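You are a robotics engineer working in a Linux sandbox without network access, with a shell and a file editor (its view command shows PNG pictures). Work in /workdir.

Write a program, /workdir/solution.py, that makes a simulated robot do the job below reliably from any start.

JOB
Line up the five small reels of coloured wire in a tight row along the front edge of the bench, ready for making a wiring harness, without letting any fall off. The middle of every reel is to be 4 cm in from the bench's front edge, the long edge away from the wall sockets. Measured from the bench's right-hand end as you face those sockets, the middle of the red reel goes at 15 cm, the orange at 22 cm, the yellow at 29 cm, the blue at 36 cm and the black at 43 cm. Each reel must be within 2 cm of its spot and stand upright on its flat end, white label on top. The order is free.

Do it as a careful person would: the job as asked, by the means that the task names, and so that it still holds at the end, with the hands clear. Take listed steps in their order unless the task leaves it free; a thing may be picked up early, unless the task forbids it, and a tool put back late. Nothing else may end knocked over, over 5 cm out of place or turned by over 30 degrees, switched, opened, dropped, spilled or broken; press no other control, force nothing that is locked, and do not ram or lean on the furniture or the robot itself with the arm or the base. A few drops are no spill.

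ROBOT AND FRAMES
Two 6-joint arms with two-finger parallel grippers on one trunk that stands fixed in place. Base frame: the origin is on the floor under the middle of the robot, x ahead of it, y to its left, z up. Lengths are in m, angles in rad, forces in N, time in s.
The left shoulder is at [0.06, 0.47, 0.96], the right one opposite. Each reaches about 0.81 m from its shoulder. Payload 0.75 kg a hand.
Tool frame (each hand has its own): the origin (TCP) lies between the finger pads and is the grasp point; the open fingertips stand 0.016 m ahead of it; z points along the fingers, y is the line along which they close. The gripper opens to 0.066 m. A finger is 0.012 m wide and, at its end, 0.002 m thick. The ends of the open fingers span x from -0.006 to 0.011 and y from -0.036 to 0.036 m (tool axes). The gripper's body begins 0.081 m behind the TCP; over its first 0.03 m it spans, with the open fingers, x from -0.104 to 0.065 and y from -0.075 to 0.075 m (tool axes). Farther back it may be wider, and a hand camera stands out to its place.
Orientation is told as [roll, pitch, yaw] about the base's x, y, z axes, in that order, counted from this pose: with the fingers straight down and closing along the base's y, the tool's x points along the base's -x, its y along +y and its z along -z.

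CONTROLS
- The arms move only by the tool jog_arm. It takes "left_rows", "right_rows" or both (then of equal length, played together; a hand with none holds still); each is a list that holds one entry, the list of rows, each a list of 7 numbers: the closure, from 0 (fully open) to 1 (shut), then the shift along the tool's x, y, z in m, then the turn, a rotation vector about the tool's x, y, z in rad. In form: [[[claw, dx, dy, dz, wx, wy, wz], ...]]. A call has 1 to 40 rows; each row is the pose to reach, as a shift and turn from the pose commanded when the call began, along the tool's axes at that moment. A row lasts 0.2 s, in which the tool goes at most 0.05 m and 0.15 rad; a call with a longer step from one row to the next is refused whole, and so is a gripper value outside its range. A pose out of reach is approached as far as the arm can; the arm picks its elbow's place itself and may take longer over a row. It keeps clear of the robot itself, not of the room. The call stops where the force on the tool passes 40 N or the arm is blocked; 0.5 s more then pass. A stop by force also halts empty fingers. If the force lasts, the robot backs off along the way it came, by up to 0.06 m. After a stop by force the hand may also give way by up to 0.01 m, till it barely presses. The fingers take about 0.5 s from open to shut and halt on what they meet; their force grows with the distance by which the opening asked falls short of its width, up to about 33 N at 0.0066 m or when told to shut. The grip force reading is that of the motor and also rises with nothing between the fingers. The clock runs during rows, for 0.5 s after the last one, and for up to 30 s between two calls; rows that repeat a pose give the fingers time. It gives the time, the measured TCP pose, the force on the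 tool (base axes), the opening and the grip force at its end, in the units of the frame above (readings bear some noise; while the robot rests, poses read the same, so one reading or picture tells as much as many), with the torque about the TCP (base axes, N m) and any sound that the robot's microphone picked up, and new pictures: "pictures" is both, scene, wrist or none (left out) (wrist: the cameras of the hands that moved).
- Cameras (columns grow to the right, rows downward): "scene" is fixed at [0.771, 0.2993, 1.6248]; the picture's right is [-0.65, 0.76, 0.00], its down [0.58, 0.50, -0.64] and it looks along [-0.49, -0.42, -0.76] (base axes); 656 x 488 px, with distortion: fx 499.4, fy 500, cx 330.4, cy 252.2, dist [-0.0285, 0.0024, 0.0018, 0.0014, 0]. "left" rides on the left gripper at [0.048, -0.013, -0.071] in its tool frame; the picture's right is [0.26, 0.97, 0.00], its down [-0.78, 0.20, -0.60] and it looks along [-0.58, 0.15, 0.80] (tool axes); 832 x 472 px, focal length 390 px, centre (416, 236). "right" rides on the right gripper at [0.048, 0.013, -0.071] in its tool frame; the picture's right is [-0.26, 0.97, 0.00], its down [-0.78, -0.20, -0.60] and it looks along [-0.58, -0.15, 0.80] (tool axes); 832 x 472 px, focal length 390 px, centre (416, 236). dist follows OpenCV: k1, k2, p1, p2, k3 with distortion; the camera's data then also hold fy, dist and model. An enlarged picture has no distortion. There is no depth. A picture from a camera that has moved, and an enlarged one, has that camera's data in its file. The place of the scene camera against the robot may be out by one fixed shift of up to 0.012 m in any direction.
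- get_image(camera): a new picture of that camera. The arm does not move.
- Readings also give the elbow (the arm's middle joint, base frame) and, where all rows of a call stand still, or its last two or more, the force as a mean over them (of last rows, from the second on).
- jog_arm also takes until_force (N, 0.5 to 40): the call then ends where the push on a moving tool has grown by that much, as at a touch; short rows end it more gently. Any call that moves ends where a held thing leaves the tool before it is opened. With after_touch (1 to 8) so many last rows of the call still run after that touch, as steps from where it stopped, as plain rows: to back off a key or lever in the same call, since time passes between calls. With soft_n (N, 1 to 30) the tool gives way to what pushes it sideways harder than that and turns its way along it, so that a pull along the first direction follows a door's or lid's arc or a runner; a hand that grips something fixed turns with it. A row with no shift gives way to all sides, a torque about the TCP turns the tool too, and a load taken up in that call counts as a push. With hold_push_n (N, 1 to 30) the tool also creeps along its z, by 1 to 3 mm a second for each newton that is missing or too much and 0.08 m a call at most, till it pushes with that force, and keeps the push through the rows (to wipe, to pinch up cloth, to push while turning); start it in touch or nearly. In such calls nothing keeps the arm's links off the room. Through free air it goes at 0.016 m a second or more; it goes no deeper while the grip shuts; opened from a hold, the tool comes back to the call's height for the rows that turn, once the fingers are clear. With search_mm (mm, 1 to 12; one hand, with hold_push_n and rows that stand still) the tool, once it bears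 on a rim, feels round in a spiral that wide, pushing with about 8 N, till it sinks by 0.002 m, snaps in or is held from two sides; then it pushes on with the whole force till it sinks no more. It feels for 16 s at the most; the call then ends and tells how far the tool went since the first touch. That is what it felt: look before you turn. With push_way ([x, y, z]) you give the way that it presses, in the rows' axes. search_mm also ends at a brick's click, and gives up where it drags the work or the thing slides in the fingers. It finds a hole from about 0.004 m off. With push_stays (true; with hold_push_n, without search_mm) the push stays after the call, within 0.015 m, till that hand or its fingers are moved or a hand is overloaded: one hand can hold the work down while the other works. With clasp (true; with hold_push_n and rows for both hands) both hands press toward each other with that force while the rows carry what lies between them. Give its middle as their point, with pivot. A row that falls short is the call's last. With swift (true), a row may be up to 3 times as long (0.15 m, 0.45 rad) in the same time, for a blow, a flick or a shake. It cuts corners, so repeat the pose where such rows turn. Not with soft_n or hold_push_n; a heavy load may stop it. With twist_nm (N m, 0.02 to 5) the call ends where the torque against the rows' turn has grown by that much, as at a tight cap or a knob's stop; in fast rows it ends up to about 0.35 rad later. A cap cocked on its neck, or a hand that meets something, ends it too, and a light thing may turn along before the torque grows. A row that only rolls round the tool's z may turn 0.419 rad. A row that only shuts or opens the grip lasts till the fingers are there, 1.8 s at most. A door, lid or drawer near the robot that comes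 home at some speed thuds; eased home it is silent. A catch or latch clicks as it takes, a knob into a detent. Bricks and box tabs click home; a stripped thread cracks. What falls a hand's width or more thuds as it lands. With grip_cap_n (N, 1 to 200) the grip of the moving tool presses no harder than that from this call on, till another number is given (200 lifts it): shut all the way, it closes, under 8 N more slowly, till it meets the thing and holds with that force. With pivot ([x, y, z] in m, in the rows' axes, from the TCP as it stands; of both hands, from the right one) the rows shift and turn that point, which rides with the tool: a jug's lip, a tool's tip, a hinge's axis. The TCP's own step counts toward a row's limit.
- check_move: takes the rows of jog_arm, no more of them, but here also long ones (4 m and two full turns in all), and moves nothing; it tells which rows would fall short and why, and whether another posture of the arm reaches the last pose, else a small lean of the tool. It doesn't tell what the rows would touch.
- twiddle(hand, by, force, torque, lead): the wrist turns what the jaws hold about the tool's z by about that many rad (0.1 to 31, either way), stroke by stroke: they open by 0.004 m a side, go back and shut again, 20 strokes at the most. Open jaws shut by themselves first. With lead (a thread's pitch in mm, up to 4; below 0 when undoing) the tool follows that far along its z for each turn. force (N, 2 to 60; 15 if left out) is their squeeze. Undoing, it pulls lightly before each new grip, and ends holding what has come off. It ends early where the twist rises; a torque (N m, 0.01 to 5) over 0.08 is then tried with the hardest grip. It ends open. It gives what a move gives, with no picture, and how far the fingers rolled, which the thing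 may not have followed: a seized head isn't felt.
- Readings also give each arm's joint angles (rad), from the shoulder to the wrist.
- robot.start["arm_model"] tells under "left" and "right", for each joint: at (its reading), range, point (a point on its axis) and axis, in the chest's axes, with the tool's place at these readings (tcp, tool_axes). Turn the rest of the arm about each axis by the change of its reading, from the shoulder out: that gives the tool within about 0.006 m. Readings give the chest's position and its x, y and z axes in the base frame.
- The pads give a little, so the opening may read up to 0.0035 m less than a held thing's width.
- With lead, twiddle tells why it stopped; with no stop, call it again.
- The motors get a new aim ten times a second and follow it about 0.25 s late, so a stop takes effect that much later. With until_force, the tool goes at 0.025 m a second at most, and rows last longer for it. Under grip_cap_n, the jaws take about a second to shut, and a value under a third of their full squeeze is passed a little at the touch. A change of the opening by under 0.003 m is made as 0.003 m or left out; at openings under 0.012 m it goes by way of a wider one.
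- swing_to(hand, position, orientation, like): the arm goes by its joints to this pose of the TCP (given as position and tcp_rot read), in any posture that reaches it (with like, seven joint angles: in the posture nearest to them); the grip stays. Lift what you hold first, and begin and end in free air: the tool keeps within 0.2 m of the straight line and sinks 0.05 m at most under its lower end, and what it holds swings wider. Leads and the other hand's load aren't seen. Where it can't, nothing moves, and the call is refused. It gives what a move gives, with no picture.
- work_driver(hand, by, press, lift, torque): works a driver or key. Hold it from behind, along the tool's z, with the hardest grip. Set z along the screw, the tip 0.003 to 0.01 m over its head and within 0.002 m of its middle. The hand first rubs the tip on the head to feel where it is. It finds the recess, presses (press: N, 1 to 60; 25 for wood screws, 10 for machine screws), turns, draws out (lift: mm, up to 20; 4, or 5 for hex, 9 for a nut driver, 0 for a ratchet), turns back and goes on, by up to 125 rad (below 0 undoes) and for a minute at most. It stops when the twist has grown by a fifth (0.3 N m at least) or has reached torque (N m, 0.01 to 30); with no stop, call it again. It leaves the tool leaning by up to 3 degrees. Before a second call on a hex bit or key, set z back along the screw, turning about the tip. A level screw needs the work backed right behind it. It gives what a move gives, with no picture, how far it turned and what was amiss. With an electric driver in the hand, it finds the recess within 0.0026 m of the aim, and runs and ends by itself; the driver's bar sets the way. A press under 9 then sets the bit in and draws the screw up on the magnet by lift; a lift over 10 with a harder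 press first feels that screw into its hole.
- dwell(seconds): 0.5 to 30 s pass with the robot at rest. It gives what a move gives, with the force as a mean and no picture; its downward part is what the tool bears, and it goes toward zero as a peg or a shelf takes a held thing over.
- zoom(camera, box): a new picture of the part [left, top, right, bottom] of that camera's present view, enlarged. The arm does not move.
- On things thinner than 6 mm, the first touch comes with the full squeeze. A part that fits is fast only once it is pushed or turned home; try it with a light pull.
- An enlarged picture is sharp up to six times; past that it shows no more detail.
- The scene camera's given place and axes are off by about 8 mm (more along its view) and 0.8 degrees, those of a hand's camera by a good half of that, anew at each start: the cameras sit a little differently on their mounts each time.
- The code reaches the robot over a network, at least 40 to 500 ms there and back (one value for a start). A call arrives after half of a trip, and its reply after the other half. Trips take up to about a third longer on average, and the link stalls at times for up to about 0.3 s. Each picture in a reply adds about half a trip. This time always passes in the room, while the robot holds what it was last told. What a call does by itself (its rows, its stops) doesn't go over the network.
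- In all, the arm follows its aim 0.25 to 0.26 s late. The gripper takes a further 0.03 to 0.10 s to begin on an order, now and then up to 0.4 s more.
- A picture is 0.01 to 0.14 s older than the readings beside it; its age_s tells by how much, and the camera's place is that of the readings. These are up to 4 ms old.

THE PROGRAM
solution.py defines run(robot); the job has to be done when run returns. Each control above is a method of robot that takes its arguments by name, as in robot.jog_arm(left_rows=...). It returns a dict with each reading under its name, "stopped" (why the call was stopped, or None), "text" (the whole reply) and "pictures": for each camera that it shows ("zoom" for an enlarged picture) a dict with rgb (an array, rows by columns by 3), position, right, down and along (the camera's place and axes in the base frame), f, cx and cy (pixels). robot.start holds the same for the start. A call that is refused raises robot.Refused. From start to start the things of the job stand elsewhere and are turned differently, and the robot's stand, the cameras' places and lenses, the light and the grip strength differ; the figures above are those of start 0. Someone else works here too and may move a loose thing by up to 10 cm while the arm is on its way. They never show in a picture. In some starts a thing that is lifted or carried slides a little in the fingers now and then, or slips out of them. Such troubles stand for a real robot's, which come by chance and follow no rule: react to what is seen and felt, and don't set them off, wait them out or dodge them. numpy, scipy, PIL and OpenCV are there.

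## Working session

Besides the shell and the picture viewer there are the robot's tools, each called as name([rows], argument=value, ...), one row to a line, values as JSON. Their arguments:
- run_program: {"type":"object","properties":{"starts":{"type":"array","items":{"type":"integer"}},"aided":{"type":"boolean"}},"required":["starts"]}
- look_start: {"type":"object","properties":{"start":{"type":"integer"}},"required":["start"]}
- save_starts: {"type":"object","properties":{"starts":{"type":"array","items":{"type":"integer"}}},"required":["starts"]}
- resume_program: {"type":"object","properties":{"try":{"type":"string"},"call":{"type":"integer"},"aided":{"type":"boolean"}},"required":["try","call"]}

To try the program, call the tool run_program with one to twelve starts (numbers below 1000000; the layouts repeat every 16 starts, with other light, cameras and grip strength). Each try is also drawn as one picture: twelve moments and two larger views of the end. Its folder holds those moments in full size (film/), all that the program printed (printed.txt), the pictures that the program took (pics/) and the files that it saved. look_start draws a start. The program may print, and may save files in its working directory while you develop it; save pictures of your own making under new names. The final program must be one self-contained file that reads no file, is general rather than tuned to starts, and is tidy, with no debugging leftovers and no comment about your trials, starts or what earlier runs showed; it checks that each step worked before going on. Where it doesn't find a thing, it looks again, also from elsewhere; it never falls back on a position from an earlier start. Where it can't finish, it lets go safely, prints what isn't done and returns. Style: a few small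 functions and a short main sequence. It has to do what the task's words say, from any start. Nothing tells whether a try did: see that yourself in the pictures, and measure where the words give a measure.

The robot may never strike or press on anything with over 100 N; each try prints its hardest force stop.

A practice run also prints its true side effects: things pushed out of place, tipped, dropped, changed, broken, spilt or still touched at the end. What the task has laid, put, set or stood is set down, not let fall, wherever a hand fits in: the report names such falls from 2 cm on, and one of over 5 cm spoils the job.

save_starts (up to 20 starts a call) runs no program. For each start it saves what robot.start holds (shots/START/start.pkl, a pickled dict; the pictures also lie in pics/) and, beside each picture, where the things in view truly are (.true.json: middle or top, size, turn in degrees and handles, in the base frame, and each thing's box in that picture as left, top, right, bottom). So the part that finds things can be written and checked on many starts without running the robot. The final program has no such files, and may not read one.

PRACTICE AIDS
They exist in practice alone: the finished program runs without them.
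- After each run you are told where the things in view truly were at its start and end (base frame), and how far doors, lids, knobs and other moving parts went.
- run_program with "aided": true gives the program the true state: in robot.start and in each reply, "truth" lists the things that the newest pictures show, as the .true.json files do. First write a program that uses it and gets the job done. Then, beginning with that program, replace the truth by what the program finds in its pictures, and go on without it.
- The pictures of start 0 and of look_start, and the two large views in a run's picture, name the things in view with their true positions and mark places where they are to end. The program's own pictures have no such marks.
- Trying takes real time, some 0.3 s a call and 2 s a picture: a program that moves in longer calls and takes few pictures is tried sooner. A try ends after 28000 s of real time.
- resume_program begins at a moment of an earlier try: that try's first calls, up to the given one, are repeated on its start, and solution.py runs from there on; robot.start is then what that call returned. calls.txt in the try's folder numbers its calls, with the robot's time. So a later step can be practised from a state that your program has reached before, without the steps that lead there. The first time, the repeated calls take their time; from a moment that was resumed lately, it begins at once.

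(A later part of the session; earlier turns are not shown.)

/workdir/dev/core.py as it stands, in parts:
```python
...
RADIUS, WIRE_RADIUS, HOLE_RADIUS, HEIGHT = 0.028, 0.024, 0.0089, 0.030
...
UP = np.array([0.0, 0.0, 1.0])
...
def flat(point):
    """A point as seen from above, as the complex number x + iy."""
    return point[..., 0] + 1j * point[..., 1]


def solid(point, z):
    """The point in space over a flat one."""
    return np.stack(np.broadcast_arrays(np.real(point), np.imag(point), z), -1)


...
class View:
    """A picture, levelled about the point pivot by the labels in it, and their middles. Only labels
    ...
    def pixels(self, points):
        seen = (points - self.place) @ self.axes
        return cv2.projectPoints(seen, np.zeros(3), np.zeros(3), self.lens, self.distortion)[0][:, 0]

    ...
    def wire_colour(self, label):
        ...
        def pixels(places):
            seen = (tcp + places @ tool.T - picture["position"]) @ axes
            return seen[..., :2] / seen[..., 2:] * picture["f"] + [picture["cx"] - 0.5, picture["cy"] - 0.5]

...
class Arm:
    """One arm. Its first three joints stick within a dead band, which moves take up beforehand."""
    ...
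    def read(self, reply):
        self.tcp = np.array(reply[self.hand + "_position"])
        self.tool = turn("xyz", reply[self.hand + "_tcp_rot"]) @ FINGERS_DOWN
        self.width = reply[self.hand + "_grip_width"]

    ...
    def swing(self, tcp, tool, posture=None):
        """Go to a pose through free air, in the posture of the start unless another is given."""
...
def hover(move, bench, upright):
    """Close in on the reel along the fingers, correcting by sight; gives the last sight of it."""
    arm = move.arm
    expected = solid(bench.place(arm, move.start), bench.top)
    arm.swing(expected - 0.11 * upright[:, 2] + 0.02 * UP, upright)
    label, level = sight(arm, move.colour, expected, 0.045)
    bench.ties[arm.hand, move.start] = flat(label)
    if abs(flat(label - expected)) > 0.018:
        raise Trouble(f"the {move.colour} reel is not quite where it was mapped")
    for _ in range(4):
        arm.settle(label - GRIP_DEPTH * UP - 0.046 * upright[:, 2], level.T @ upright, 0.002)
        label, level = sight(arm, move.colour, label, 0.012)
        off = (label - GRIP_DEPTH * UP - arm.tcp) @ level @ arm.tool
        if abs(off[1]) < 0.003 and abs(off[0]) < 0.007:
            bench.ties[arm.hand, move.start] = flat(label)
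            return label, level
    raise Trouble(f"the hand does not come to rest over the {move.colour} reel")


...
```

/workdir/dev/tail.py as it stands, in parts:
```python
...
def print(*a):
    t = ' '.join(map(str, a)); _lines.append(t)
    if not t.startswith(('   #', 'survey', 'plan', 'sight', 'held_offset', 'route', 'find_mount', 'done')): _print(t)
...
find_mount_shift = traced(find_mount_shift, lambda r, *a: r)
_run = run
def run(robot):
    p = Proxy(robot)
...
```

```bash
cd /workdir; ls runs/016_start63/pics/*.png | xargs -n1 basename | tr '\n' ' '; cat > dev/ev13.py <<'E'
import sys,json,glob,numpy as np
from PIL import Image
import core as C
def load(p):
    j=json.load(open(p[:-4]+'.json')); j={k:(np.array(v) if isinstance(v,list) else v) for k,v in j.items()}
    j['rgb']=np.array(Image.open(p).convert('RGB')); return j
if __name__=='__main__':
  for p in sys.argv[1:]:
    pic=load(p); v=C.View(pic,pic['position'])
    print(p.split('/')[-1],pic['position'],[(np.round(l,3).tolist(),v.wire_colour(l)) for l in v.labels])
E
cd dev; python3 ev13.py ../runs/016_start63/pics/0[0-9][0-9]_right.png
```

```text
000_left.png 000_right.png 000_scene.png 002_left.png 006_right.png 011_right.png 013_right.png 017_right.png 020_right.png 024_right.png 026_right.png 030_right.png 034_right.png 037_right.png 044_right.png 055_right.png 057_right.png 061_right.png 065_right.png 068_right.png 071_right.png 074_right.png 079_left.png 082_left.png 090_right.png 093_right.png 096_right.png 100_right.png 104_right.png 106_right.png 109_right.png 115_left.png 117_left.png 124_left.png 134_right.png 136_right.png 140_right.png 143_right.png 146_right.png 152_right.png 161_right.png 163_right.png 166_right.png 168_right.png 172_right.png 174_right.png 177_right.png 179_right.png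 183_right.png 185_right.png 188_left.png 190_left.png 197_left.png 209_right.png 213_left.png 215_left.png 223_left.png 233_right.png 236_right.png 238_right.png 244_right.png 255_right.png 000_right.png [ 0.2659 -0.7232  1.1459] []
006_right.png [ 0.267  -0.2053  1.1018] [([0.526, -0.203, 0.831], 'yellow')]
011_right.png [ 0.1629 -0.17    1.2058] [([0.488, 0.208, 0.827], 'blue')]
013_right.png [ 0.163  -0.1697  1.2058] [([0.529, -0.211, 0.829], 'yellow'), ([0.528, -0.012, 0.829], 'black'), ([0.503, -0.124, 0.829], 'red')]
017_right.png [ 0.1888 -0.1078  1.2056] [([0.527, -0.217, 0.829], 'yellow'), ([0.522, 0.093, 0.829], 'orange'), ([0.503, -0.129, 0.829], 'red'), ([0.494, 0.204, 0.829], 'blue'), ([0.53, -0.017, 0.829], 'black')]
020_right.png [ 0.4619 -0.2505  1.0179] [([0.496, -0.118, 0.83], 'red')]
024_right.png [ 0.2031 -0.1611  1.2128] [([0.488, 0.208, 0.828], 'blue')]
026_right.png [ 0.2028 -0.161   1.2131] [([0.528, -0.211, 0.831], 'yellow'), ([0.503, -0.123, 0.831], 'red')]
030_right.png [ 0.1883 -0.106   1.2081] [([0.522, 0.093, 0.829], 'orange'), ([0.527, -0.216, 0.829], 'yellow'), ([0.503, -0.129, 0.829], 'red'), ([0.493, 0.204, 0.829], 'blue'), ([0.53, -0.017, 0.829], 'black')]
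034_right.png [ 0.4426 -0.1735  1.0183] [([0.499, -0.119, 0.83], None)]
037_right.png [ 0.4458 -0.1574  0.9308] [([0.499, -0.119, 0.831], None)]
044_right.png [ 0.3434 -0.2311  0.9   ] [([0.395, -0.211, 0.845], 'red')]
055_right.png [ 0.2022 -0.1616  1.2149] [([0.487, 0.208, 0.83], 'blue'), ([0.401, -0.212, 0.83], 'red')]
057_right.png [ 0.202  -0.1615  1.2151] [([0.527, -0.011, 0.83], 'black'), ([0.528, -0.211, 0.83], 'yellow'), ([0.402, -0.211, 0.83], 'red')]
061_right.png [ 0.1855 -0.1082  1.2079] [([0.522, 0.093, 0.831], 'orange'), ([0.493, 0.204, 0.831], 'blue'), ([0.53, -0.017, 0.831], 'black'), ([0.527, -0.216, 0.831], 'yellow'), ([0.401, -0.215, 0.831], None)]
065_right.png [ 0.4272 -0.2452  1.0026] [([0.52, -0.004, 0.827], 'black')]
068_right.png [ 0.2014 -0.162   1.2144] [([0.489, 0.208, 0.831], 'blue'), ([0.403, -0.212, 0.831], 'red')]
071_right.png [ 0.2012 -0.1619  1.2146] [([0.528, -0.011, 0.831], 'black'), ([0.528, -0.211, 0.831], 'yellow'), ([0.403, -0.212, 0.831], 'red')]
074_right.png [ 0.1867 -0.1081  1.2082] [([0.522, 0.094, 0.831], 'orange'), ([0.494, 0.204, 0.831], 'blue'), ([0.53, -0.017, 0.831], 'black'), ([0.527, -0.216, 0.831], 'yellow'), ([0.402, -0.215, 0.831], None)]
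090_right.png [ 0.1989 -0.1676  1.2231] [([0.451, 0.266, 0.83], 'blue'), ([0.402, -0.212, 0.83], 'red')]
093_right.png [ 0.199  -0.1675  1.2233] [([0.528, -0.012, 0.83], 'black'), ([0.529, -0.211, 0.83], 'yellow'), ([0.403, -0.212, 0.83], 'red')]
096_right.png [ 0.1864 -0.1094  1.2076] [([0.522, 0.094, 0.83], 'orange'), ([0.527, -0.216, 0.83], 'yellow'), ([0.458, 0.262, 0.83], 'blue'), ([0.402, -0.215, 0.83], None), ([0.53, -0.017, 0.83], 'black')]
```

View /workdir/runs/016_start63/pics/020_right.png

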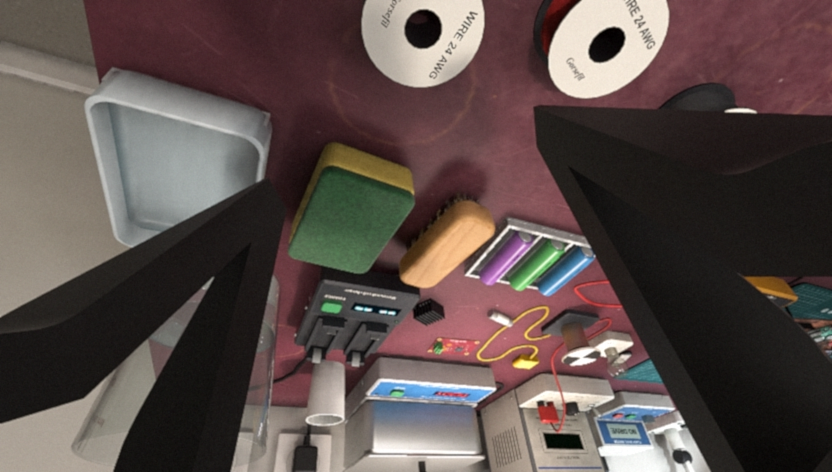

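View /workdir/runs/016_start63/pics/065_right.png

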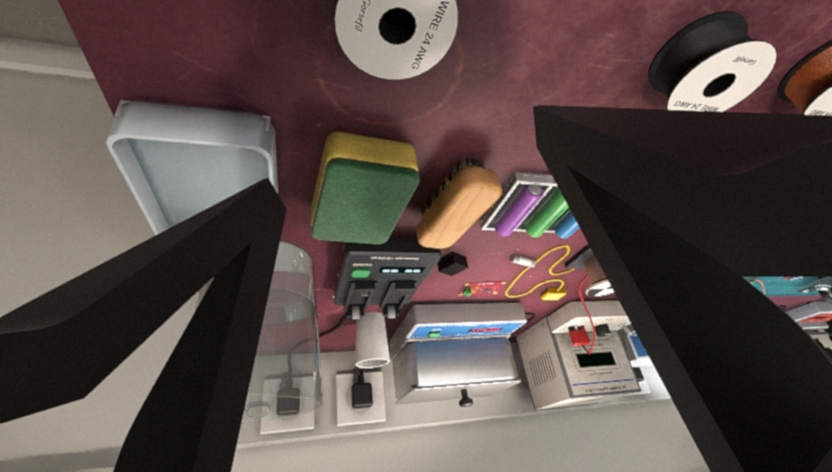

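```bash
cd /workdir/dev; python3 - <<'E'
s=open('core.py').read()
a="arm.swing(expected - 0.11 * upright[:, 2] + 0.02 * UP, upright)"
assert s.count(a)==1
s=s.replace(a,"arm.swing(expected + upright @ [0.022, 0, -0.14], upright)")
open('core.py','w').write(s)
t=open('tail.py').read()
t=t.replace('''_run = run
def run(robot):''','''_look = Arm.look
def _l(self):
    v = _look(self); self.last = v; return v
Arm.look = _l
_sight = sight
def sight(arm, colour, expected, within):
    r = _sight(arm, colour, expected, within)
    ring = arm.last.pixels(solid(flat(r[0]) + RADIUS * np.exp(1j * np.arange(0, 6.3, .2)), r[0][2]))
    print('sight box', within, arm.hand, ring.min(0).round(), ring.max(0).round())
    return r
_run = run
def run(robot):''')
open('tail.py','w').write(t)
E
cat core.py tail.py > ../solution.py
```

```text
(no output)
```

run_program(starts=[63,64,65,66,69,72,73,79], aided=false)

```text
start 63: the program ran to its end; ended at 301 s after 207 calls; force stops 0; side effects: none; picture: runs/017_start63/film.png
truly, at the start (base frame, m): wire reel middle [0.495, -0.112, 0.815], turned 67.0 degrees; electronics bench middle [0.773, 0.55, 0.4], turned -90.0 degrees; wire reel middle [0.51, 0.11, 0.815], turned -90.0 degrees; wire reel middle [0.521, -0.199, 0.815], turned -8.0 degrees; wire reel middle [0.48, 0.22, 0.815], turned -90.0 degrees; wire reel middle [0.52, 0.0, 0.815], turned -90.0 degrees; meter probe middle [0.622, 0.112, 0.805], turned -90.0 degrees; probe lead middle [0.622, 0.255, 0.815]; meter probe middle [0.652, 0.112, 0.805], turned -90.0 degrees; multimeter dial middle [0.677, 0.25, 0.839], turned to 0.0 degrees (shut 0.0, open 120.0); probe lead middle [0.693, 0.151, 0.809]
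truly, at the end (base frame, m): wire reel middle [0.391, -0.198, 0.815], turned 66.0 degrees; electronics bench middle [0.773, 0.55, 0.4], turned -90.0 degrees; wire reel middle [0.395, -0.132, 0.815], turned -74.0 degrees; wire reel middle [0.389, -0.057, 0.815], turned 2.0 degrees; wire reel middle [0.39, 0.007, 0.815], turned -113.0 degrees; wire reel middle [0.389, 0.082, 0.815], turned -70.0 degrees; probe lead middle [0.622, 0.255, 0.815]
truly, parts that move: multimeter dial turns from 0 (shut) to 120 (open) degrees: 0 at the start, 0 to 0 on the way, 0 at the end; charge button slides from 0 (shut) to 3 (open) mm: -0 at the start, -0 to -0 on the way, -0 at the end; second sprung contact slides from 0 (shut) to 3 (open) mm: -0 at the start, -0 to -0 on the way, -0 at the end; first sprung contact slides from 0 (shut) to 3 (open) mm: -0 at the start, -0 to -0 on the way, -0 at the end
the black reel is not where it was

start 64: the program ran to its end; ended at 240 s after 163 calls; force stops 0; side effects: none; picture: runs/017_start64/film.png
truly, at the start (base frame, m): wire reel middle [0.52, -0.113, 0.815], turned -74.0 degrees; electronics bench middle [0.773, 0.55, 0.4], turned -90.0 degrees; wire reel middle [0.51, 0.11, 0.815], turned -90.0 degrees; wire reel middle [0.503, -0.201, 0.815], turned -21.0 degrees; wire reel middle [0.48, 0.22, 0.815], turned -90.0 degrees; wire reel middle [0.52, 0.0, 0.815], turned -90.0 degrees; meter probe middle [0.622, 0.112, 0.805], turned -90.0 degrees; meter probe middle [0.652, 0.112, 0.805], turned -90.0 degrees; probe lead middle [0.622, 0.255, 0.815]; lithium cell middle [0.68, 0.02, 0.812], turned -90.0 degrees; multimeter dial middle [0.677, 0.25, 0.839], turned to 0.0 degrees (shut 0.0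, open 120.0); probe lead middle [0.693, 0.151, 0.809]; lithium cell middle [0.68, -0.014, 0.812], turned -90.0 degrees; cell tray middle [0.68, -0.015, 0.805], turned -90.0 degrees; lithium cell middle [0.68, -0.048, 0.812], turned -90.0 degrees; multimeter middle [0.689, 0.25, 0.82], turned -90.0 degrees
truly, at the end (base frame, m): wire reel middle [0.39, -0.199, 0.815], turned -58.0 degrees; electronics bench middle [0.773, 0.55, 0.4], turned -90.0 degrees; wire reel middle [0.392, -0.129, 0.815], turned -71.0 degrees; wire reel middle [0.39, -0.061, 0.815], turned 0.0 degrees; wire reel middle [0.389, 0.007, 0.815], turned -113.0 degrees; wire reel middle [0.389, 0.079, 0.815], turned -94.0 degrees; probe lead middle [0.622, 0.255, 0.815]
truly, parts that move: multimeter dial turns from 0 (shut) to 120 (open) degrees: 0 at the start, 0 to 0 on the way, 0 at the end; charge button slides from 0 (shut) to 3 (open) mm: -0 at the start, -0 to -0 on the way, -0 at the end; second sprung contact slides from 0 (shut) to 3 (open) mm: -0 at the start, -0 to -0 on the way, -0 at the end; first sprung contact slides from 0 (shut) to 3 (open) mm: -0 at the start, -0 to -0 on the way, -0 at the end
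the red reel is not where it was

start 65: the program ran to its end; ended at 218 s after 141 calls; force stops 0; side effects: none; picture: runs/017_start65/film.png
truly, at the start (base frame, m): wire reel middle [0.499, -0.108, 0.815], turned -79.0 degrees; electronics bench middle [0.773, 0.55, 0.4], turned -90.0 degrees; wire reel middle [0.51, 0.11, 0.815], turned -90.0 degrees; wire reel middle [0.495, -0.197, 0.815], turned 66.0 degrees; wire reel middle [0.48, 0.22, 0.815], turned -90.0 degrees; wire reel middle [0.52, 0.0, 0.815], turned -90.0 degrees; meter probe middle [0.622, 0.112, 0.805], turned -90.0 degrees; probe lead middle [0.622, 0.255, 0.815]; meter probe middle [0.652, 0.112, 0.805], turned -90.0 degrees; sponge middle [0.665, -0.195, 0.816]; board brush middle [0.67, -0.115, 0.817], turned -10.0 degrees; multimeter dial middle [0.677, 0.25, 0.839], turned to 0.0 degrees (shut 0.0, open 120.0); lithium cell middle [0.68, -0.048, 0.812], turned -90.0 degrees; probe lead middle [0.693, 0.151, 0.809]; lithium cell middle [0.68, 0.02, 0.812], turned -90.0 degrees; water dish middle [0.668, -0.3, 0.816], turned -90.0 degrees
truly, at the end (base frame, m): wire reel middle [0.39, -0.199, 0.815], turned -79.0 degrees; electronics bench middle [0.773, 0.55, 0.4], turned -90.0 degrees; wire reel middle [0.39, -0.125, 0.815], turned -80.0 degrees; wire reel middle [0.39, -0.059, 0.815], turned 85.0 degrees; wire reel middle [0.388, 0.01, 0.815], turned -113.0 degrees; wire reel middle [0.387, 0.08, 0.815], turned -106.0 degrees; probe lead middle [0.622, 0.255, 0.815]
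truly, parts that move: multimeter dial turns from 0 (shut) to 120 (open) degrees: 0 at the start, 0 to 0 on the way, 0 at the end; charge button slides from 0 (shut) to 3 (open) mm: -0 at the start, -0 to -0 on the way, -0 at the end; second sprung contact slides from 0 (shut) to 3 (open) mm: -0 at the start, -0 to -0 on the way, -0 at the end; first sprung contact slides from 0 (shut) to 3 (open) mm: -0 at the start, -0 to -0 on the way, -0 at the end

start 66: the program ran to its end; ended at 254 s after 168 calls; force stops 0; side effects: none; picture: runs/017_start66/film.png
truly, at the start (base frame, m): wire reel middle [0.46, -0.11, 0.815], turned -90.0 degrees; electronics bench middle [0.723, 0.55, 0.4], turned -90.0 degrees; wire reel middle [0.46, 0.11, 0.815], turned -90.0 degrees; wire reel middle [0.469, -0.219, 0.815], turned -156.0 degrees; wire reel middle [0.43, 0.22, 0.815], turned -90.0 degrees; wire reel middle [0.47, 0.0, 0.815], turned -90.0 degrees; meter probe middle [0.572, 0.112, 0.805], turned -90.0 degrees; meter probe middle [0.602, 0.112, 0.805], turned -90.0 degrees; probe lead middle [0.572, 0.255, 0.815]; multimeter dial middle [0.627, 0.25, 0.839], turned to 0.0 degrees (shut 0.0, open 120.0); lithium cell middle [0.63, 0.02, 0.812], turned -90.0 degrees; probe lead middle [0.643, 0.151, 0.809]; lithium cell middle [0.63, -0.014, 0.812], turned -90.0 degrees; cell tray middle [0.63, -0.015, 0.805], turned -90.0 degrees; multimeter middle [0.639, 0.25, 0.82], turned -90.0 degrees; lithium cell middle [0.63, -0.048, 0.812], turned -90.0 degrees
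truly, at the end (base frame, m): wire reel middle [0.342, -0.202, 0.815], turned -44.0 degrees; electronics bench middle [0.723, 0.55, 0.4], turned -90.0 degrees; wire reel middle [0.34, -0.127, 0.815], turned -53.0 degrees; wire reel middle [0.34, -0.063, 0.815], turned -132.0 degrees; wire reel middle [0.34, 0.009, 0.815], turned -115.0 degrees; wire reel middle [0.342, 0.079, 0.815], turned -95.0 degrees; probe lead middle [0.572, 0.255, 0.815]; multimeter dial middle [0.627, 0.25, 0.839], turned to 0.0 degrees (shut 0.0, open 120.0)
truly, parts that move: multimeter dial turns from 0 (shut) to 120 (open) degrees: 0 at the start, 0 to 0 on the way, 0 at the end; charge button slides from 0 (shut) to 3 (open) mm: -0 at the start, -0 to -0 on the way, -0 at the end; first sprung contact slides from 0 (shut) to 3 (open) mm: -0 at the start, -0 to -0 on the way, -0 at the end; test motor disc turns from 0 (shut) to 360 (open) degrees: -0 at the start, -0 to -0 on the way, -0 at the end; second sprung contact slides from 0 (shut) to 3 (open) mm: -0 at the start, -0 to -0 on the way, -0 at the end
the red reel is not where it was
the yellow reel is not quite where it was mapped

start 69: the program ran to its end; ended at 280 s after 172 calls; force stops 0; side effects: none; picture: runs/017_start69/film.png
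truly, at the start (base frame, m): wire reel middle [0.501, -0.123, 0.815], turned -179.0 degrees; electronics bench middle [0.773, 0.55, 0.4], turned -90.0 degrees; wire reel middle [0.51, 0.11, 0.815], turned -90.0 degrees; wire reel middle [0.513, -0.208, 0.815], turned 2.0 degrees; wire reel middle [0.48, 0.22, 0.815], turned -90.0 degrees; wire reel middle [0.52, 0.0, 0.815], turned -90.0 degrees; meter probe middle [0.622, 0.112, 0.805], turned -90.0 degrees; meter probe middle [0.652, 0.112, 0.805], turned -90.0 degrees; probe lead middle [0.622, 0.255, 0.815]; lithium cell middle [0.68, 0.02, 0.812], turned -90.0 degrees; multimeter dial middle [0.677, 0.25, 0.839], turned to 0.0 degrees (shut 0.0, open 120.0); probe lead middle [0.693, 0.151, 0.809]; lithium cell middle [0.68, -0.014, 0.812], turned -90.0 degrees; cell tray middle [0.68, -0.015, 0.805], turned -90.0 degrees; lithium cell middle [0.68, -0.048, 0.812], turned -90.0 degrees; multimeter middle [0.689, 0.25, 0.82], turned -90.0 degrees
truly, at the end (base frame, m): wire reel middle [0.392, -0.198, 0.815], turned -179.0 degrees; electronics bench middle [0.773, 0.55, 0.4], turned -90.0 degrees; wire reel middle [0.395, -0.129, 0.815], turned -82.0 degrees; wire reel middle [0.392, -0.059, 0.815], turned 13.0 degrees; wire reel middle [0.386, 0.008, 0.815], turned -114.0 degrees; wire reel middle [0.39, 0.078, 0.815], turned -94.0 degrees; probe lead middle [0.622, 0.255, 0.815]
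truly, parts that move: multimeter dial turns from 0 (shut) to 120 (open) degrees: 0 at the start, 0 to 0 on the way, 0 at the end; charge button slides from 0 (shut) to 3 (open) mm: -0 at the start, -0 to -0 on the way, -0 at the end; second sprung contact slides from 0 (shut) to 3 (open) mm: -0 at the start, -0 to -0 on the way, -0 at the end; test motor disc turns from 0 (shut) to 360 (open) degrees: -0 at the start, -0 to -0 on the way, -0 at the end
the orange reel is not where it was

start 72: the program ran to its end; ended at 253 s after 168 calls; force stops 0; side effects: none; picture: runs/017_start72/film.png
truly, at the start (base frame, m): wire reel middle [0.502, -0.132, 0.815], turned 75.0 degrees; electronics bench middle [0.773, 0.55, 0.4], turned -90.0 degrees; wire reel middle [0.51, 0.11, 0.815], turned -90.0 degrees; wire reel middle [0.528, -0.237, 0.815], turned -56.0 degrees; wire reel middle [0.48, 0.22, 0.815], turned -90.0 degrees; wire reel middle [0.52, 0.0, 0.815], turned -90.0 degrees; meter probe middle [0.622, 0.112, 0.805], turned -90.0 degrees; probe lead middle [0.622, 0.255, 0.815]; meter probe middle [0.652, 0.112, 0.805], turned -90.0 degrees; multimeter dial middle [0.677, 0.25, 0.839], turned to 0.0 degrees (shut 0.0, open 120.0); probe lead middle [0.693, 0.151, 0.809]; multimeter middle [0.689, 0.25, 0.82], turned -90.0 degrees; lithium cell middle [0.68, 0.02, 0.812], turned -90.0 degrees; lithium cell middle [0.68, -0.014, 0.812], turned -90.0 degrees; cell tray middle [0.68, -0.015, 0.805], turned -90.0 degrees; lithium cell middle [0.68, -0.048, 0.812], turned -90.0 degrees
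truly, at the end (base frame, m): wire reel middle [0.393, -0.198, 0.815], turned 77.0 degrees; electronics bench middle [0.773, 0.55, 0.4], turned -90.0 degrees; wire reel middle [0.389, -0.129, 0.815], turned -70.0 degrees; wire reel middle [0.394, -0.054, 0.815], turned -31.0 degrees; wire reel middle [0.384, 0.011, 0.815], turned -114.0 degrees; wire reel middle [0.391, 0.079, 0.815], turned -105.0 degrees; probe lead middle [0.622, 0.255, 0.815]
truly, parts that move: multimeter dial turns from 0 (shut) to 120 (open) degrees: 0 at the start, 0 to 0 on the way, 0 at the end; charge button slides from 0 (shut) to 3 (open) mm: -0 at the start, -0 to -0 on the way, -0 at the end; second sprung contact slides from 0 (shut) to 3 (open) mm: -0 at the start, -0 to -0 on the way, -0 at the end

start 73: the program ran to its end; ended at 244 s after 167 calls; force stops 0; side effects: none; picture: runs/017_start73/film.png
truly, at the start (base frame, m): wire reel middle [0.504, -0.124, 0.815], turned 129.0 degrees; electronics bench middle [0.773, 0.55, 0.4], turned -90.0 degrees; wire reel middle [0.51, 0.11, 0.815], turned -90.0 degrees; wire reel middle [0.502, -0.209, 0.815], turned -171.0 degrees; wire reel middle [0.48, 0.22, 0.815], turned -90.0 degrees; wire reel middle [0.52, 0.0, 0.815], turned -90.0 degrees; sponge middle [0.665, -0.195, 0.816]; board brush middle [0.67, -0.115, 0.817], turned -10.0 degrees; meter probe middle [0.622, 0.112, 0.805], turned -90.0 degrees; lithium cell middle [0.68, -0.048, 0.812], turned -90.0 degrees; water dish middle [0.668, -0.3, 0.816], turned -90.0 degrees; lithium cell middle [0.68, -0.014, 0.812], turned -90.0 degrees; cell tray middle [0.68, -0.015, 0.805], turned -90.0 degrees; meter probe middle [0.652,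 0.112, 0.805], turned -90.0 degrees; probe lead middle [0.622, 0.255, 0.815]; lithium cell middle [0.68, 0.02, 0.812], turned -90.0 degrees
truly, at the end (base frame, m): wire reel middle [0.392, -0.197, 0.815], turned 100.0 degrees; electronics bench middle [0.773, 0.55, 0.4], turned -90.0 degrees; wire reel middle [0.391, -0.128, 0.815], turned -72.0 degrees; wire reel middle [0.389, -0.06, 0.815], turned -150.0 degrees; wire reel middle [0.389, 0.006, 0.815], turned -114.0 degrees; wire reel middle [0.393, 0.083, 0.815], turned -94.0 degrees
truly, parts that move: multimeter dial turns from 0 (shut) to 120 (open) degrees: 0 at the start, 0 to 0 on the way, 0 at the end; charge button slides from 0 (shut) to 3 (open) mm: -0 at the start, -0 to -0 on the way, -0 at the end; second sprung contact slides from 0 (shut) to 3 (open) mm: -0 at the start, -0 to -0 on the way, -0 at the end; first sprung contact slides from 0 (shut) to 3 (open) mm: -0 at the start, -0 to -0 on the way, -0 at the end; test motor disc turns from 0 (shut) to 360 (open) degrees: -0 at the start, -0 to -0 on the way, -0 at the end; top drawer unit drawer slides from 0 (shut) to 455 (open) mm: 0 at the start, 0 to 0 on the way, 0 at the end
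the red reel is not where it was

start 79: the program ran to its end; ended at 351 s after 190 calls; force stops 0; side effects: none; picture: runs/017_start79/film.png
truly, at the start (base frame, m): wire reel middle [0.495, -0.112, 0.815], turned 67.0 degrees; electronics bench middle [0.773, 0.55, 0.4], turned -90.0 degrees; wire reel middle [0.51, 0.11, 0.815], turned -90.0 degrees; wire reel middle [0.521, -0.199, 0.815], turned -8.0 degrees; wire reel middle [0.48, 0.22, 0.815], turned -90.0 degrees; wire reel middle [0.52, 0.0, 0.815], turned -90.0 degrees; meter probe middle [0.622, 0.112, 0.805], turned -90.0 degrees; meter probe middle [0.652, 0.112, 0.805], turned -90.0 degrees; probe lead middle [0.622, 0.255, 0.815]; lithium cell middle [0.68, 0.02, 0.812], turned -90.0 degrees; lithium cell middle [0.68, -0.014, 0.812], turned -90.0 degrees; cell tray middle [0.68, -0.015, 0.805], turned -90.0 degrees; probe lead middle [0.693, 0.151, 0.809]; multimeter dial middle [0.677, 0.25, 0.839], turned to 0.0 degrees (shut 0.0, open 120.0); lithium cell middle [0.68, -0.048, 0.812], turned -90.0 degrees; board brush middle [0.67, -0.115, 0.817], turned -10.0 degrees
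truly, at the end (base frame, m): wire reel middle [0.393, -0.197, 0.815], turned 65.0 degrees; electronics bench middle [0.773, 0.55, 0.4], turned -90.0 degrees; wire reel middle [0.39, -0.129, 0.815], turned -69.0 degrees; wire reel middle [0.389, -0.059, 0.815], turned 11.0 degrees; wire reel middle [0.395, 0.006, 0.815], turned -113.0 degrees; wire reel middle [0.392, 0.077, 0.815], turned -95.0 degrees; probe lead middle [0.622, 0.255, 0.815]
truly, parts that move: multimeter dial turns from 0 (shut) to 120 (open) degrees: 0 at the start, 0 to 0 on the way, 0 at the end; charge button slides from 0 (shut) to 3 (open) mm: -0 at the start, -0 to -0 on the way, -0 at the end; second sprung contact slides from 0 (shut) to 3 (open) mm: -0 at the start, -0 to -0 on the way, -0 at the end; first sprung contact slides from 0 (shut) to 3 (open) mm: -0 at the start, -0 to -0 on the way, -0 at the end
the yellow reel is not where it was
```

```bash
cd /workdir; cat > dev/why.py <<'E'
import sys,re,numpy as np,ast
for d in sys.argv[1:]:
    L=[l for l in open(d+'/log.txt').read().split('\n') if not l.startswith('   #')]
    surv=lambda l:{k:complex(*map(float,v)) for k,*v in re.findall(r"'(\w+)': '\(([-\d.]+),([-\d.]+)\)'",l)}
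    box={}
    for i,l in enumerate(L):
        m=re.match(r'sight box ([\d.]+) \w+ \[(.*)\] \[(.*)\]',l)
        if m: box.setdefault(m[1],[]).append([float(x) for x in (m[2]+' '+m[3]).split()])
        if not l.startswith(('sight','plan','survey','held','find_','done')):
            before=[x for x in L[:i] if x.startswith('survey')][-1]; after=[x for x in L[i:] if x.startswith('survey')]
            b,a=surv(before),surv(after[0]) if after else {}
            print('  ',d[-8:],l,'| after:',L[i-1][:28],'| moved',{k:(b[k],a[k]) for k in a if k in b and abs(a[k]-b[k])>4})
    print(d[-8:],'moves',sum(l.startswith('plan cost') for l in L),{k:(np.min(v,0)[:2].tolist(),np.max(v,0)[2:].tolist()) for k,v in box.items()},'short surveys',sum(len(surv(l))<5 for l in L if l.startswith('survey')))
E
python3 dev/why.py runs/017_*; grep -v "^   #" runs/017_start66/log.txt | grep -B6 -A6 "not quite" | cut -c1-180;  grep "^plan" runs/017_start63/log.txt
```

```text
   _start63 the black reel is not where it was | after: sight box 0.045 left [343.   | moved {'black': ((170.5+348.9j), (123.5+306.5j))}
_start63 moves 7 {'0.045': ([343.0, 17.0], [488.0, 161.0]), '0.012': ([303.0, 42.0], [517.0, 215.0])} short surveys 0
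   _start64 the red reel is not where it was | after: sight box 0.045 right [384.  | moved {'red': ((171.9+238j), (116.5+312j))}
_start64 moves 7 {'0.045': ([346.0, 57.0], [491.0, 169.0]), '0.012': ([300.0, 64.0], [522.0, 224.0])} short surveys 0
_start65 moves 6 {'0.045': ([335.0, 56.0], [483.0, 173.0]), '0.012': ([308.0, 52.0], [520.0, 222.0])} short surveys 0
   _start66 the red reel is not where it was | after: sight box 0.045 right [401.  | moved {'blue': ((132.4+582.7j), (130.8+571.3j)), 'orange': ((163.9+473.1j), (160.9+461j)), 'red': ((160.9+239.9j), (125.8+190.1j))}
   _start66 the yellow reel is not quite where it was mapped | after: sight box 0.045 right [379.  | moved {}
_start66 moves 8 {'0.045': ([337.0, 43.0], [507.0, 163.0]), '0.012': ([310.0, 27.0], [528.0, 212.0])} short surveys 0
   _start69 the orange reel is not where it was | after: sight box 0.045 left [343.   | moved {'orange': ((160.8+459.5j), (125.3+514.2j))}
_start69 moves 7 {'0.045': ([343.0, 44.0], [469.0, 159.0]), '0.012': ([293.0, 44.0], [517.0, 218.0])} short surveys 0
_start72 moves 7 {'0.045': ([335.0, 64.0], [458.0, 185.0]), '0.012': ([296.0, 70.0], [508.0, 237.0])} short surveys 0
   _start73 the red reel is not where it was | after: sight box 0.045 right [368.  | moved {'red': ((154.7+225.5j), (83.1+218.9j))}
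_start73 moves 7 {'0.045': ([349.0, 50.0], [490.0, 155.0]), '0.012': ([310.0, 37.0], [510.0, 214.0])} short surveys 0
   _start79 the yellow reel is not where it was | after: sight box 0.045 right [400.  | moved {'yellow': ((171.6+149.8j), (86.8+158.5j))}
_start79 moves 8 {'0.045': ([342.0, 22.0], [507.0, 165.0]), '0.012': ([323.0, 30.0], [535.0, 218.0])} short surveys 0
sight box 0.045 right [401.  53.] [507. 153.]
the red reel is not where it was
survey {'blue': '(130.8,571.3)', 'orange': '(160.9,461.0)', 'black': '(170.8,350.2)', 'yellow': '(169.9,130.5)', 'red': '(125.8,190.1)', 'top': np.float64(0.8297), 'yaw': np.float6
plan cost 1.1 yellow right (169.9,130.5) -> (40.0,290.0) lean 10 yaws [79.788  54.2505]
sight [ 0.4732 -0.2172  0.8283] diff [ 4.584  18.8556 -1.3696] level [ 1.9997 -0.6546  0.    ]
sight box 0.045 right [379.  70.] [481. 161.]
the yellow reel is not quite where it was mapped
survey {'blue': '(130.8,572.1)', 'orange': '(161.3,461.9)', 'black': '(170.8,349.8)', 'yellow': '(169.8,130.2)', 'red': '(125.7,189.7)', 'top': np.float64(0.831), 'yaw': np.float64
plan cost 0.7 blue left (130.8,572.1) -> (40.0,360.0) lean 10 yaws [-33.3457 -58.2669]
sight [0.4321 0.2177 0.8296] diff [-3.1162 -5.5424 -1.4044] level [-1.102   1.0761  0.    ]
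sight box 0.045 left [337.  60.] [439. 156.]
sight [0.4314 0.2178 0.8302] diff [-0.673   0.0578  0.5642] level [-1.0194  1.1019  0.    ]
sight box 0.012 left [312.  35.] [502. 205.]
plan cost 0.7 yellow right (171.8,150.1) -> (40.0,290.0) lean 10 yaws [38.6213 49.4558]
plan cost 0.7 red right (145.9,237.8) -> (40.0,150.0) lean 10 yaws [38.8363 38.0074]
plan cost 1.5 blue left (130.4,569.9) -> (40.0,360.0) lean 20 yaws [-31.3982 -54.5085]
plan cost 3.9 black left (170.5,348.9) -> (40.0,430.0) lean 30 yaws [-45.4178 -49.5866]
plan cost 5.1 black right (123.5,306.5) -> (40.0,430.0) lean 35 yaws [45.2238 68.4988]
plan cost 6.2 orange left (160.7,458.7) -> (125.0,375.0) lean 20 yaws [-38.504  -36.7792]
plan cost 2.8 orange right (126.2,374.6) -> (40.0,220.0) lean 30 yaws [49.4108 64.9047]
plan None
```

```bash
cd /workdir; head -24 runs/017_start66/log.txt | cut -c1-200; ls runs/017_start66/pics/*.png | head -12 | xargs -n1 basename | tr '\n' ' '; cd dev; python3 ev13.py $(ls ../runs/017_start66/pics/0[01][0-9]_right.png)
```

```text
   #1 t1.2 swing_to  left p[0.3134 0.2163 1.0285] r[0.021 0.019 0.002] F[ 11.5 -12.    4.1] w0.066  
   #2 get_image {'camera': 'left'}
find_mount_shift [-0.0048  0.0034 -0.0033]
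   #3 t3.1 swing_to  left p[0.2631 0.347  1.0555] r[ 0.002  0.014 -0.396] F[11.  -7.6  4.9] w0.066  
   #4 t4.2 swing_to  right p[ 0.3118 -0.2176  1.0287] r[-0.026  0.026 -0.004] F[11.1 12.2  4.5] w0.066  
   #5 get_image {'camera': 'right'}
find_mount_shift [-0.0072 -0.0028  0.0065]
   #6 t6.0 swing_to  right p[ 0.2629 -0.347   1.0553] r[-0.002  0.018  0.396] F[9.5 6.6 4.2] w0.066  
   #7 t7.8 swing_to  right p[ 0.2107 -0.1587  1.147 ] r[-0.058 -0.173  0.269] F[ -3.7 -12.1 -11.8] w0.066  
   #8 t9.4 jog_arm 3 right p[ 0.2095 -0.1582  1.1475] r[-0.058 -0.173  0.269] F[-3.9 -9.2 -7.2] w0.0  
   #9 get_image {'camera': 'right'}
   #10 t11.4 jog_arm 3 right p[ 0.2097 -0.158   1.1475] r[-0.058 -0.171  0.269] F[-3.8 -8.1 -6.3] w0.0656  
   #11 get_image {'camera': 'right'}
survey {'orange': '(163.9,473.1)', 'blue': '(132.4,582.7)', 'black': '(170.8,350.0)', 'red': '(160.9,239.9)', 'yellow': '(170.1,130.6)', 'top': np.float64(0.8303), 'yaw': np.float64(-3.5)}
plan cost 0.7 red right (160.9,239.9) -> (40.0,150.0) lean 10 yaws [40.1753 42.9419]
   #12 t13.4 swing_to  right p[ 0.4305 -0.1564  0.963 ] r[-0.006 -0.166  0.7  ] F[0.1 2.1 5.6] w0.0656  
   #13 get_image {'camera': 'right'}
sight [ 0.4648 -0.1093  0.8292] diff [-2.2555 16.9914 -1.1535] level [1.1052 0.2691 0.    ]
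sight box 0.045 right [401.  53.] [507. 153.]
   #14 t16.4 jog_arm 10 right p[ 0.4576 -0.1117  0.866 ] r[-0.014 -0.164  0.704] F[-13.1 -13.4   1.6] w0.0656  
   #15 t17.7 jog_arm 3 right p[ 0.4579 -0.1153  0.8646] r[-0.018 -0.159  0.703] F[16.3 15.6 -3.8] w0.0656  
   #16 t18.9 jog_arm 3 right p[ 0.4604 -0.1144  0.8678] r[-0.017 -0.166  0.705] F[ 0.2  1.1 -7.7] w0.0656  
   #17 t20.2 jog_arm 3 right p[ 0.46   -0.1136  0.8691] r[-0.016 -0.169  0.705] F[12.3 11.2 -4.5] w0.0656  
   #18 get_image {'camera': 'right'}
000_left.png 000_right.png 000_scene.png 002_left.png 005_right.png 010_right.png 013_right.png 015_right.png 021_right.png 029_right.png 031_right.png 033_right.png 000_right.png [ 0.2587 -0.1637  1.1417] [([0.462, -0.225, 0.835], 'yellow'), ([0.459, -0.115, 0.835], 'red')]
005_right.png [ 0.2654 -0.2024  1.1003] [([0.464, -0.223, 0.835], 'yellow')]
010_right.png [ 0.1484 -0.1566  1.2084] [([0.485, 0.091, 0.828], 'orange'), ([0.459, 0.202, 0.828], 'blue')]
013_right.png [ 0.1487 -0.1563  1.2084] [([0.473, -0.016, 0.834], 'black'), ([0.457, -0.126, 0.834], 'red'), ([0.459, -0.235, 0.834], 'yellow')]
015_right.png [ 0.378  -0.1838  1.0241] [([0.456, -0.111, 0.835], 'red')]
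```

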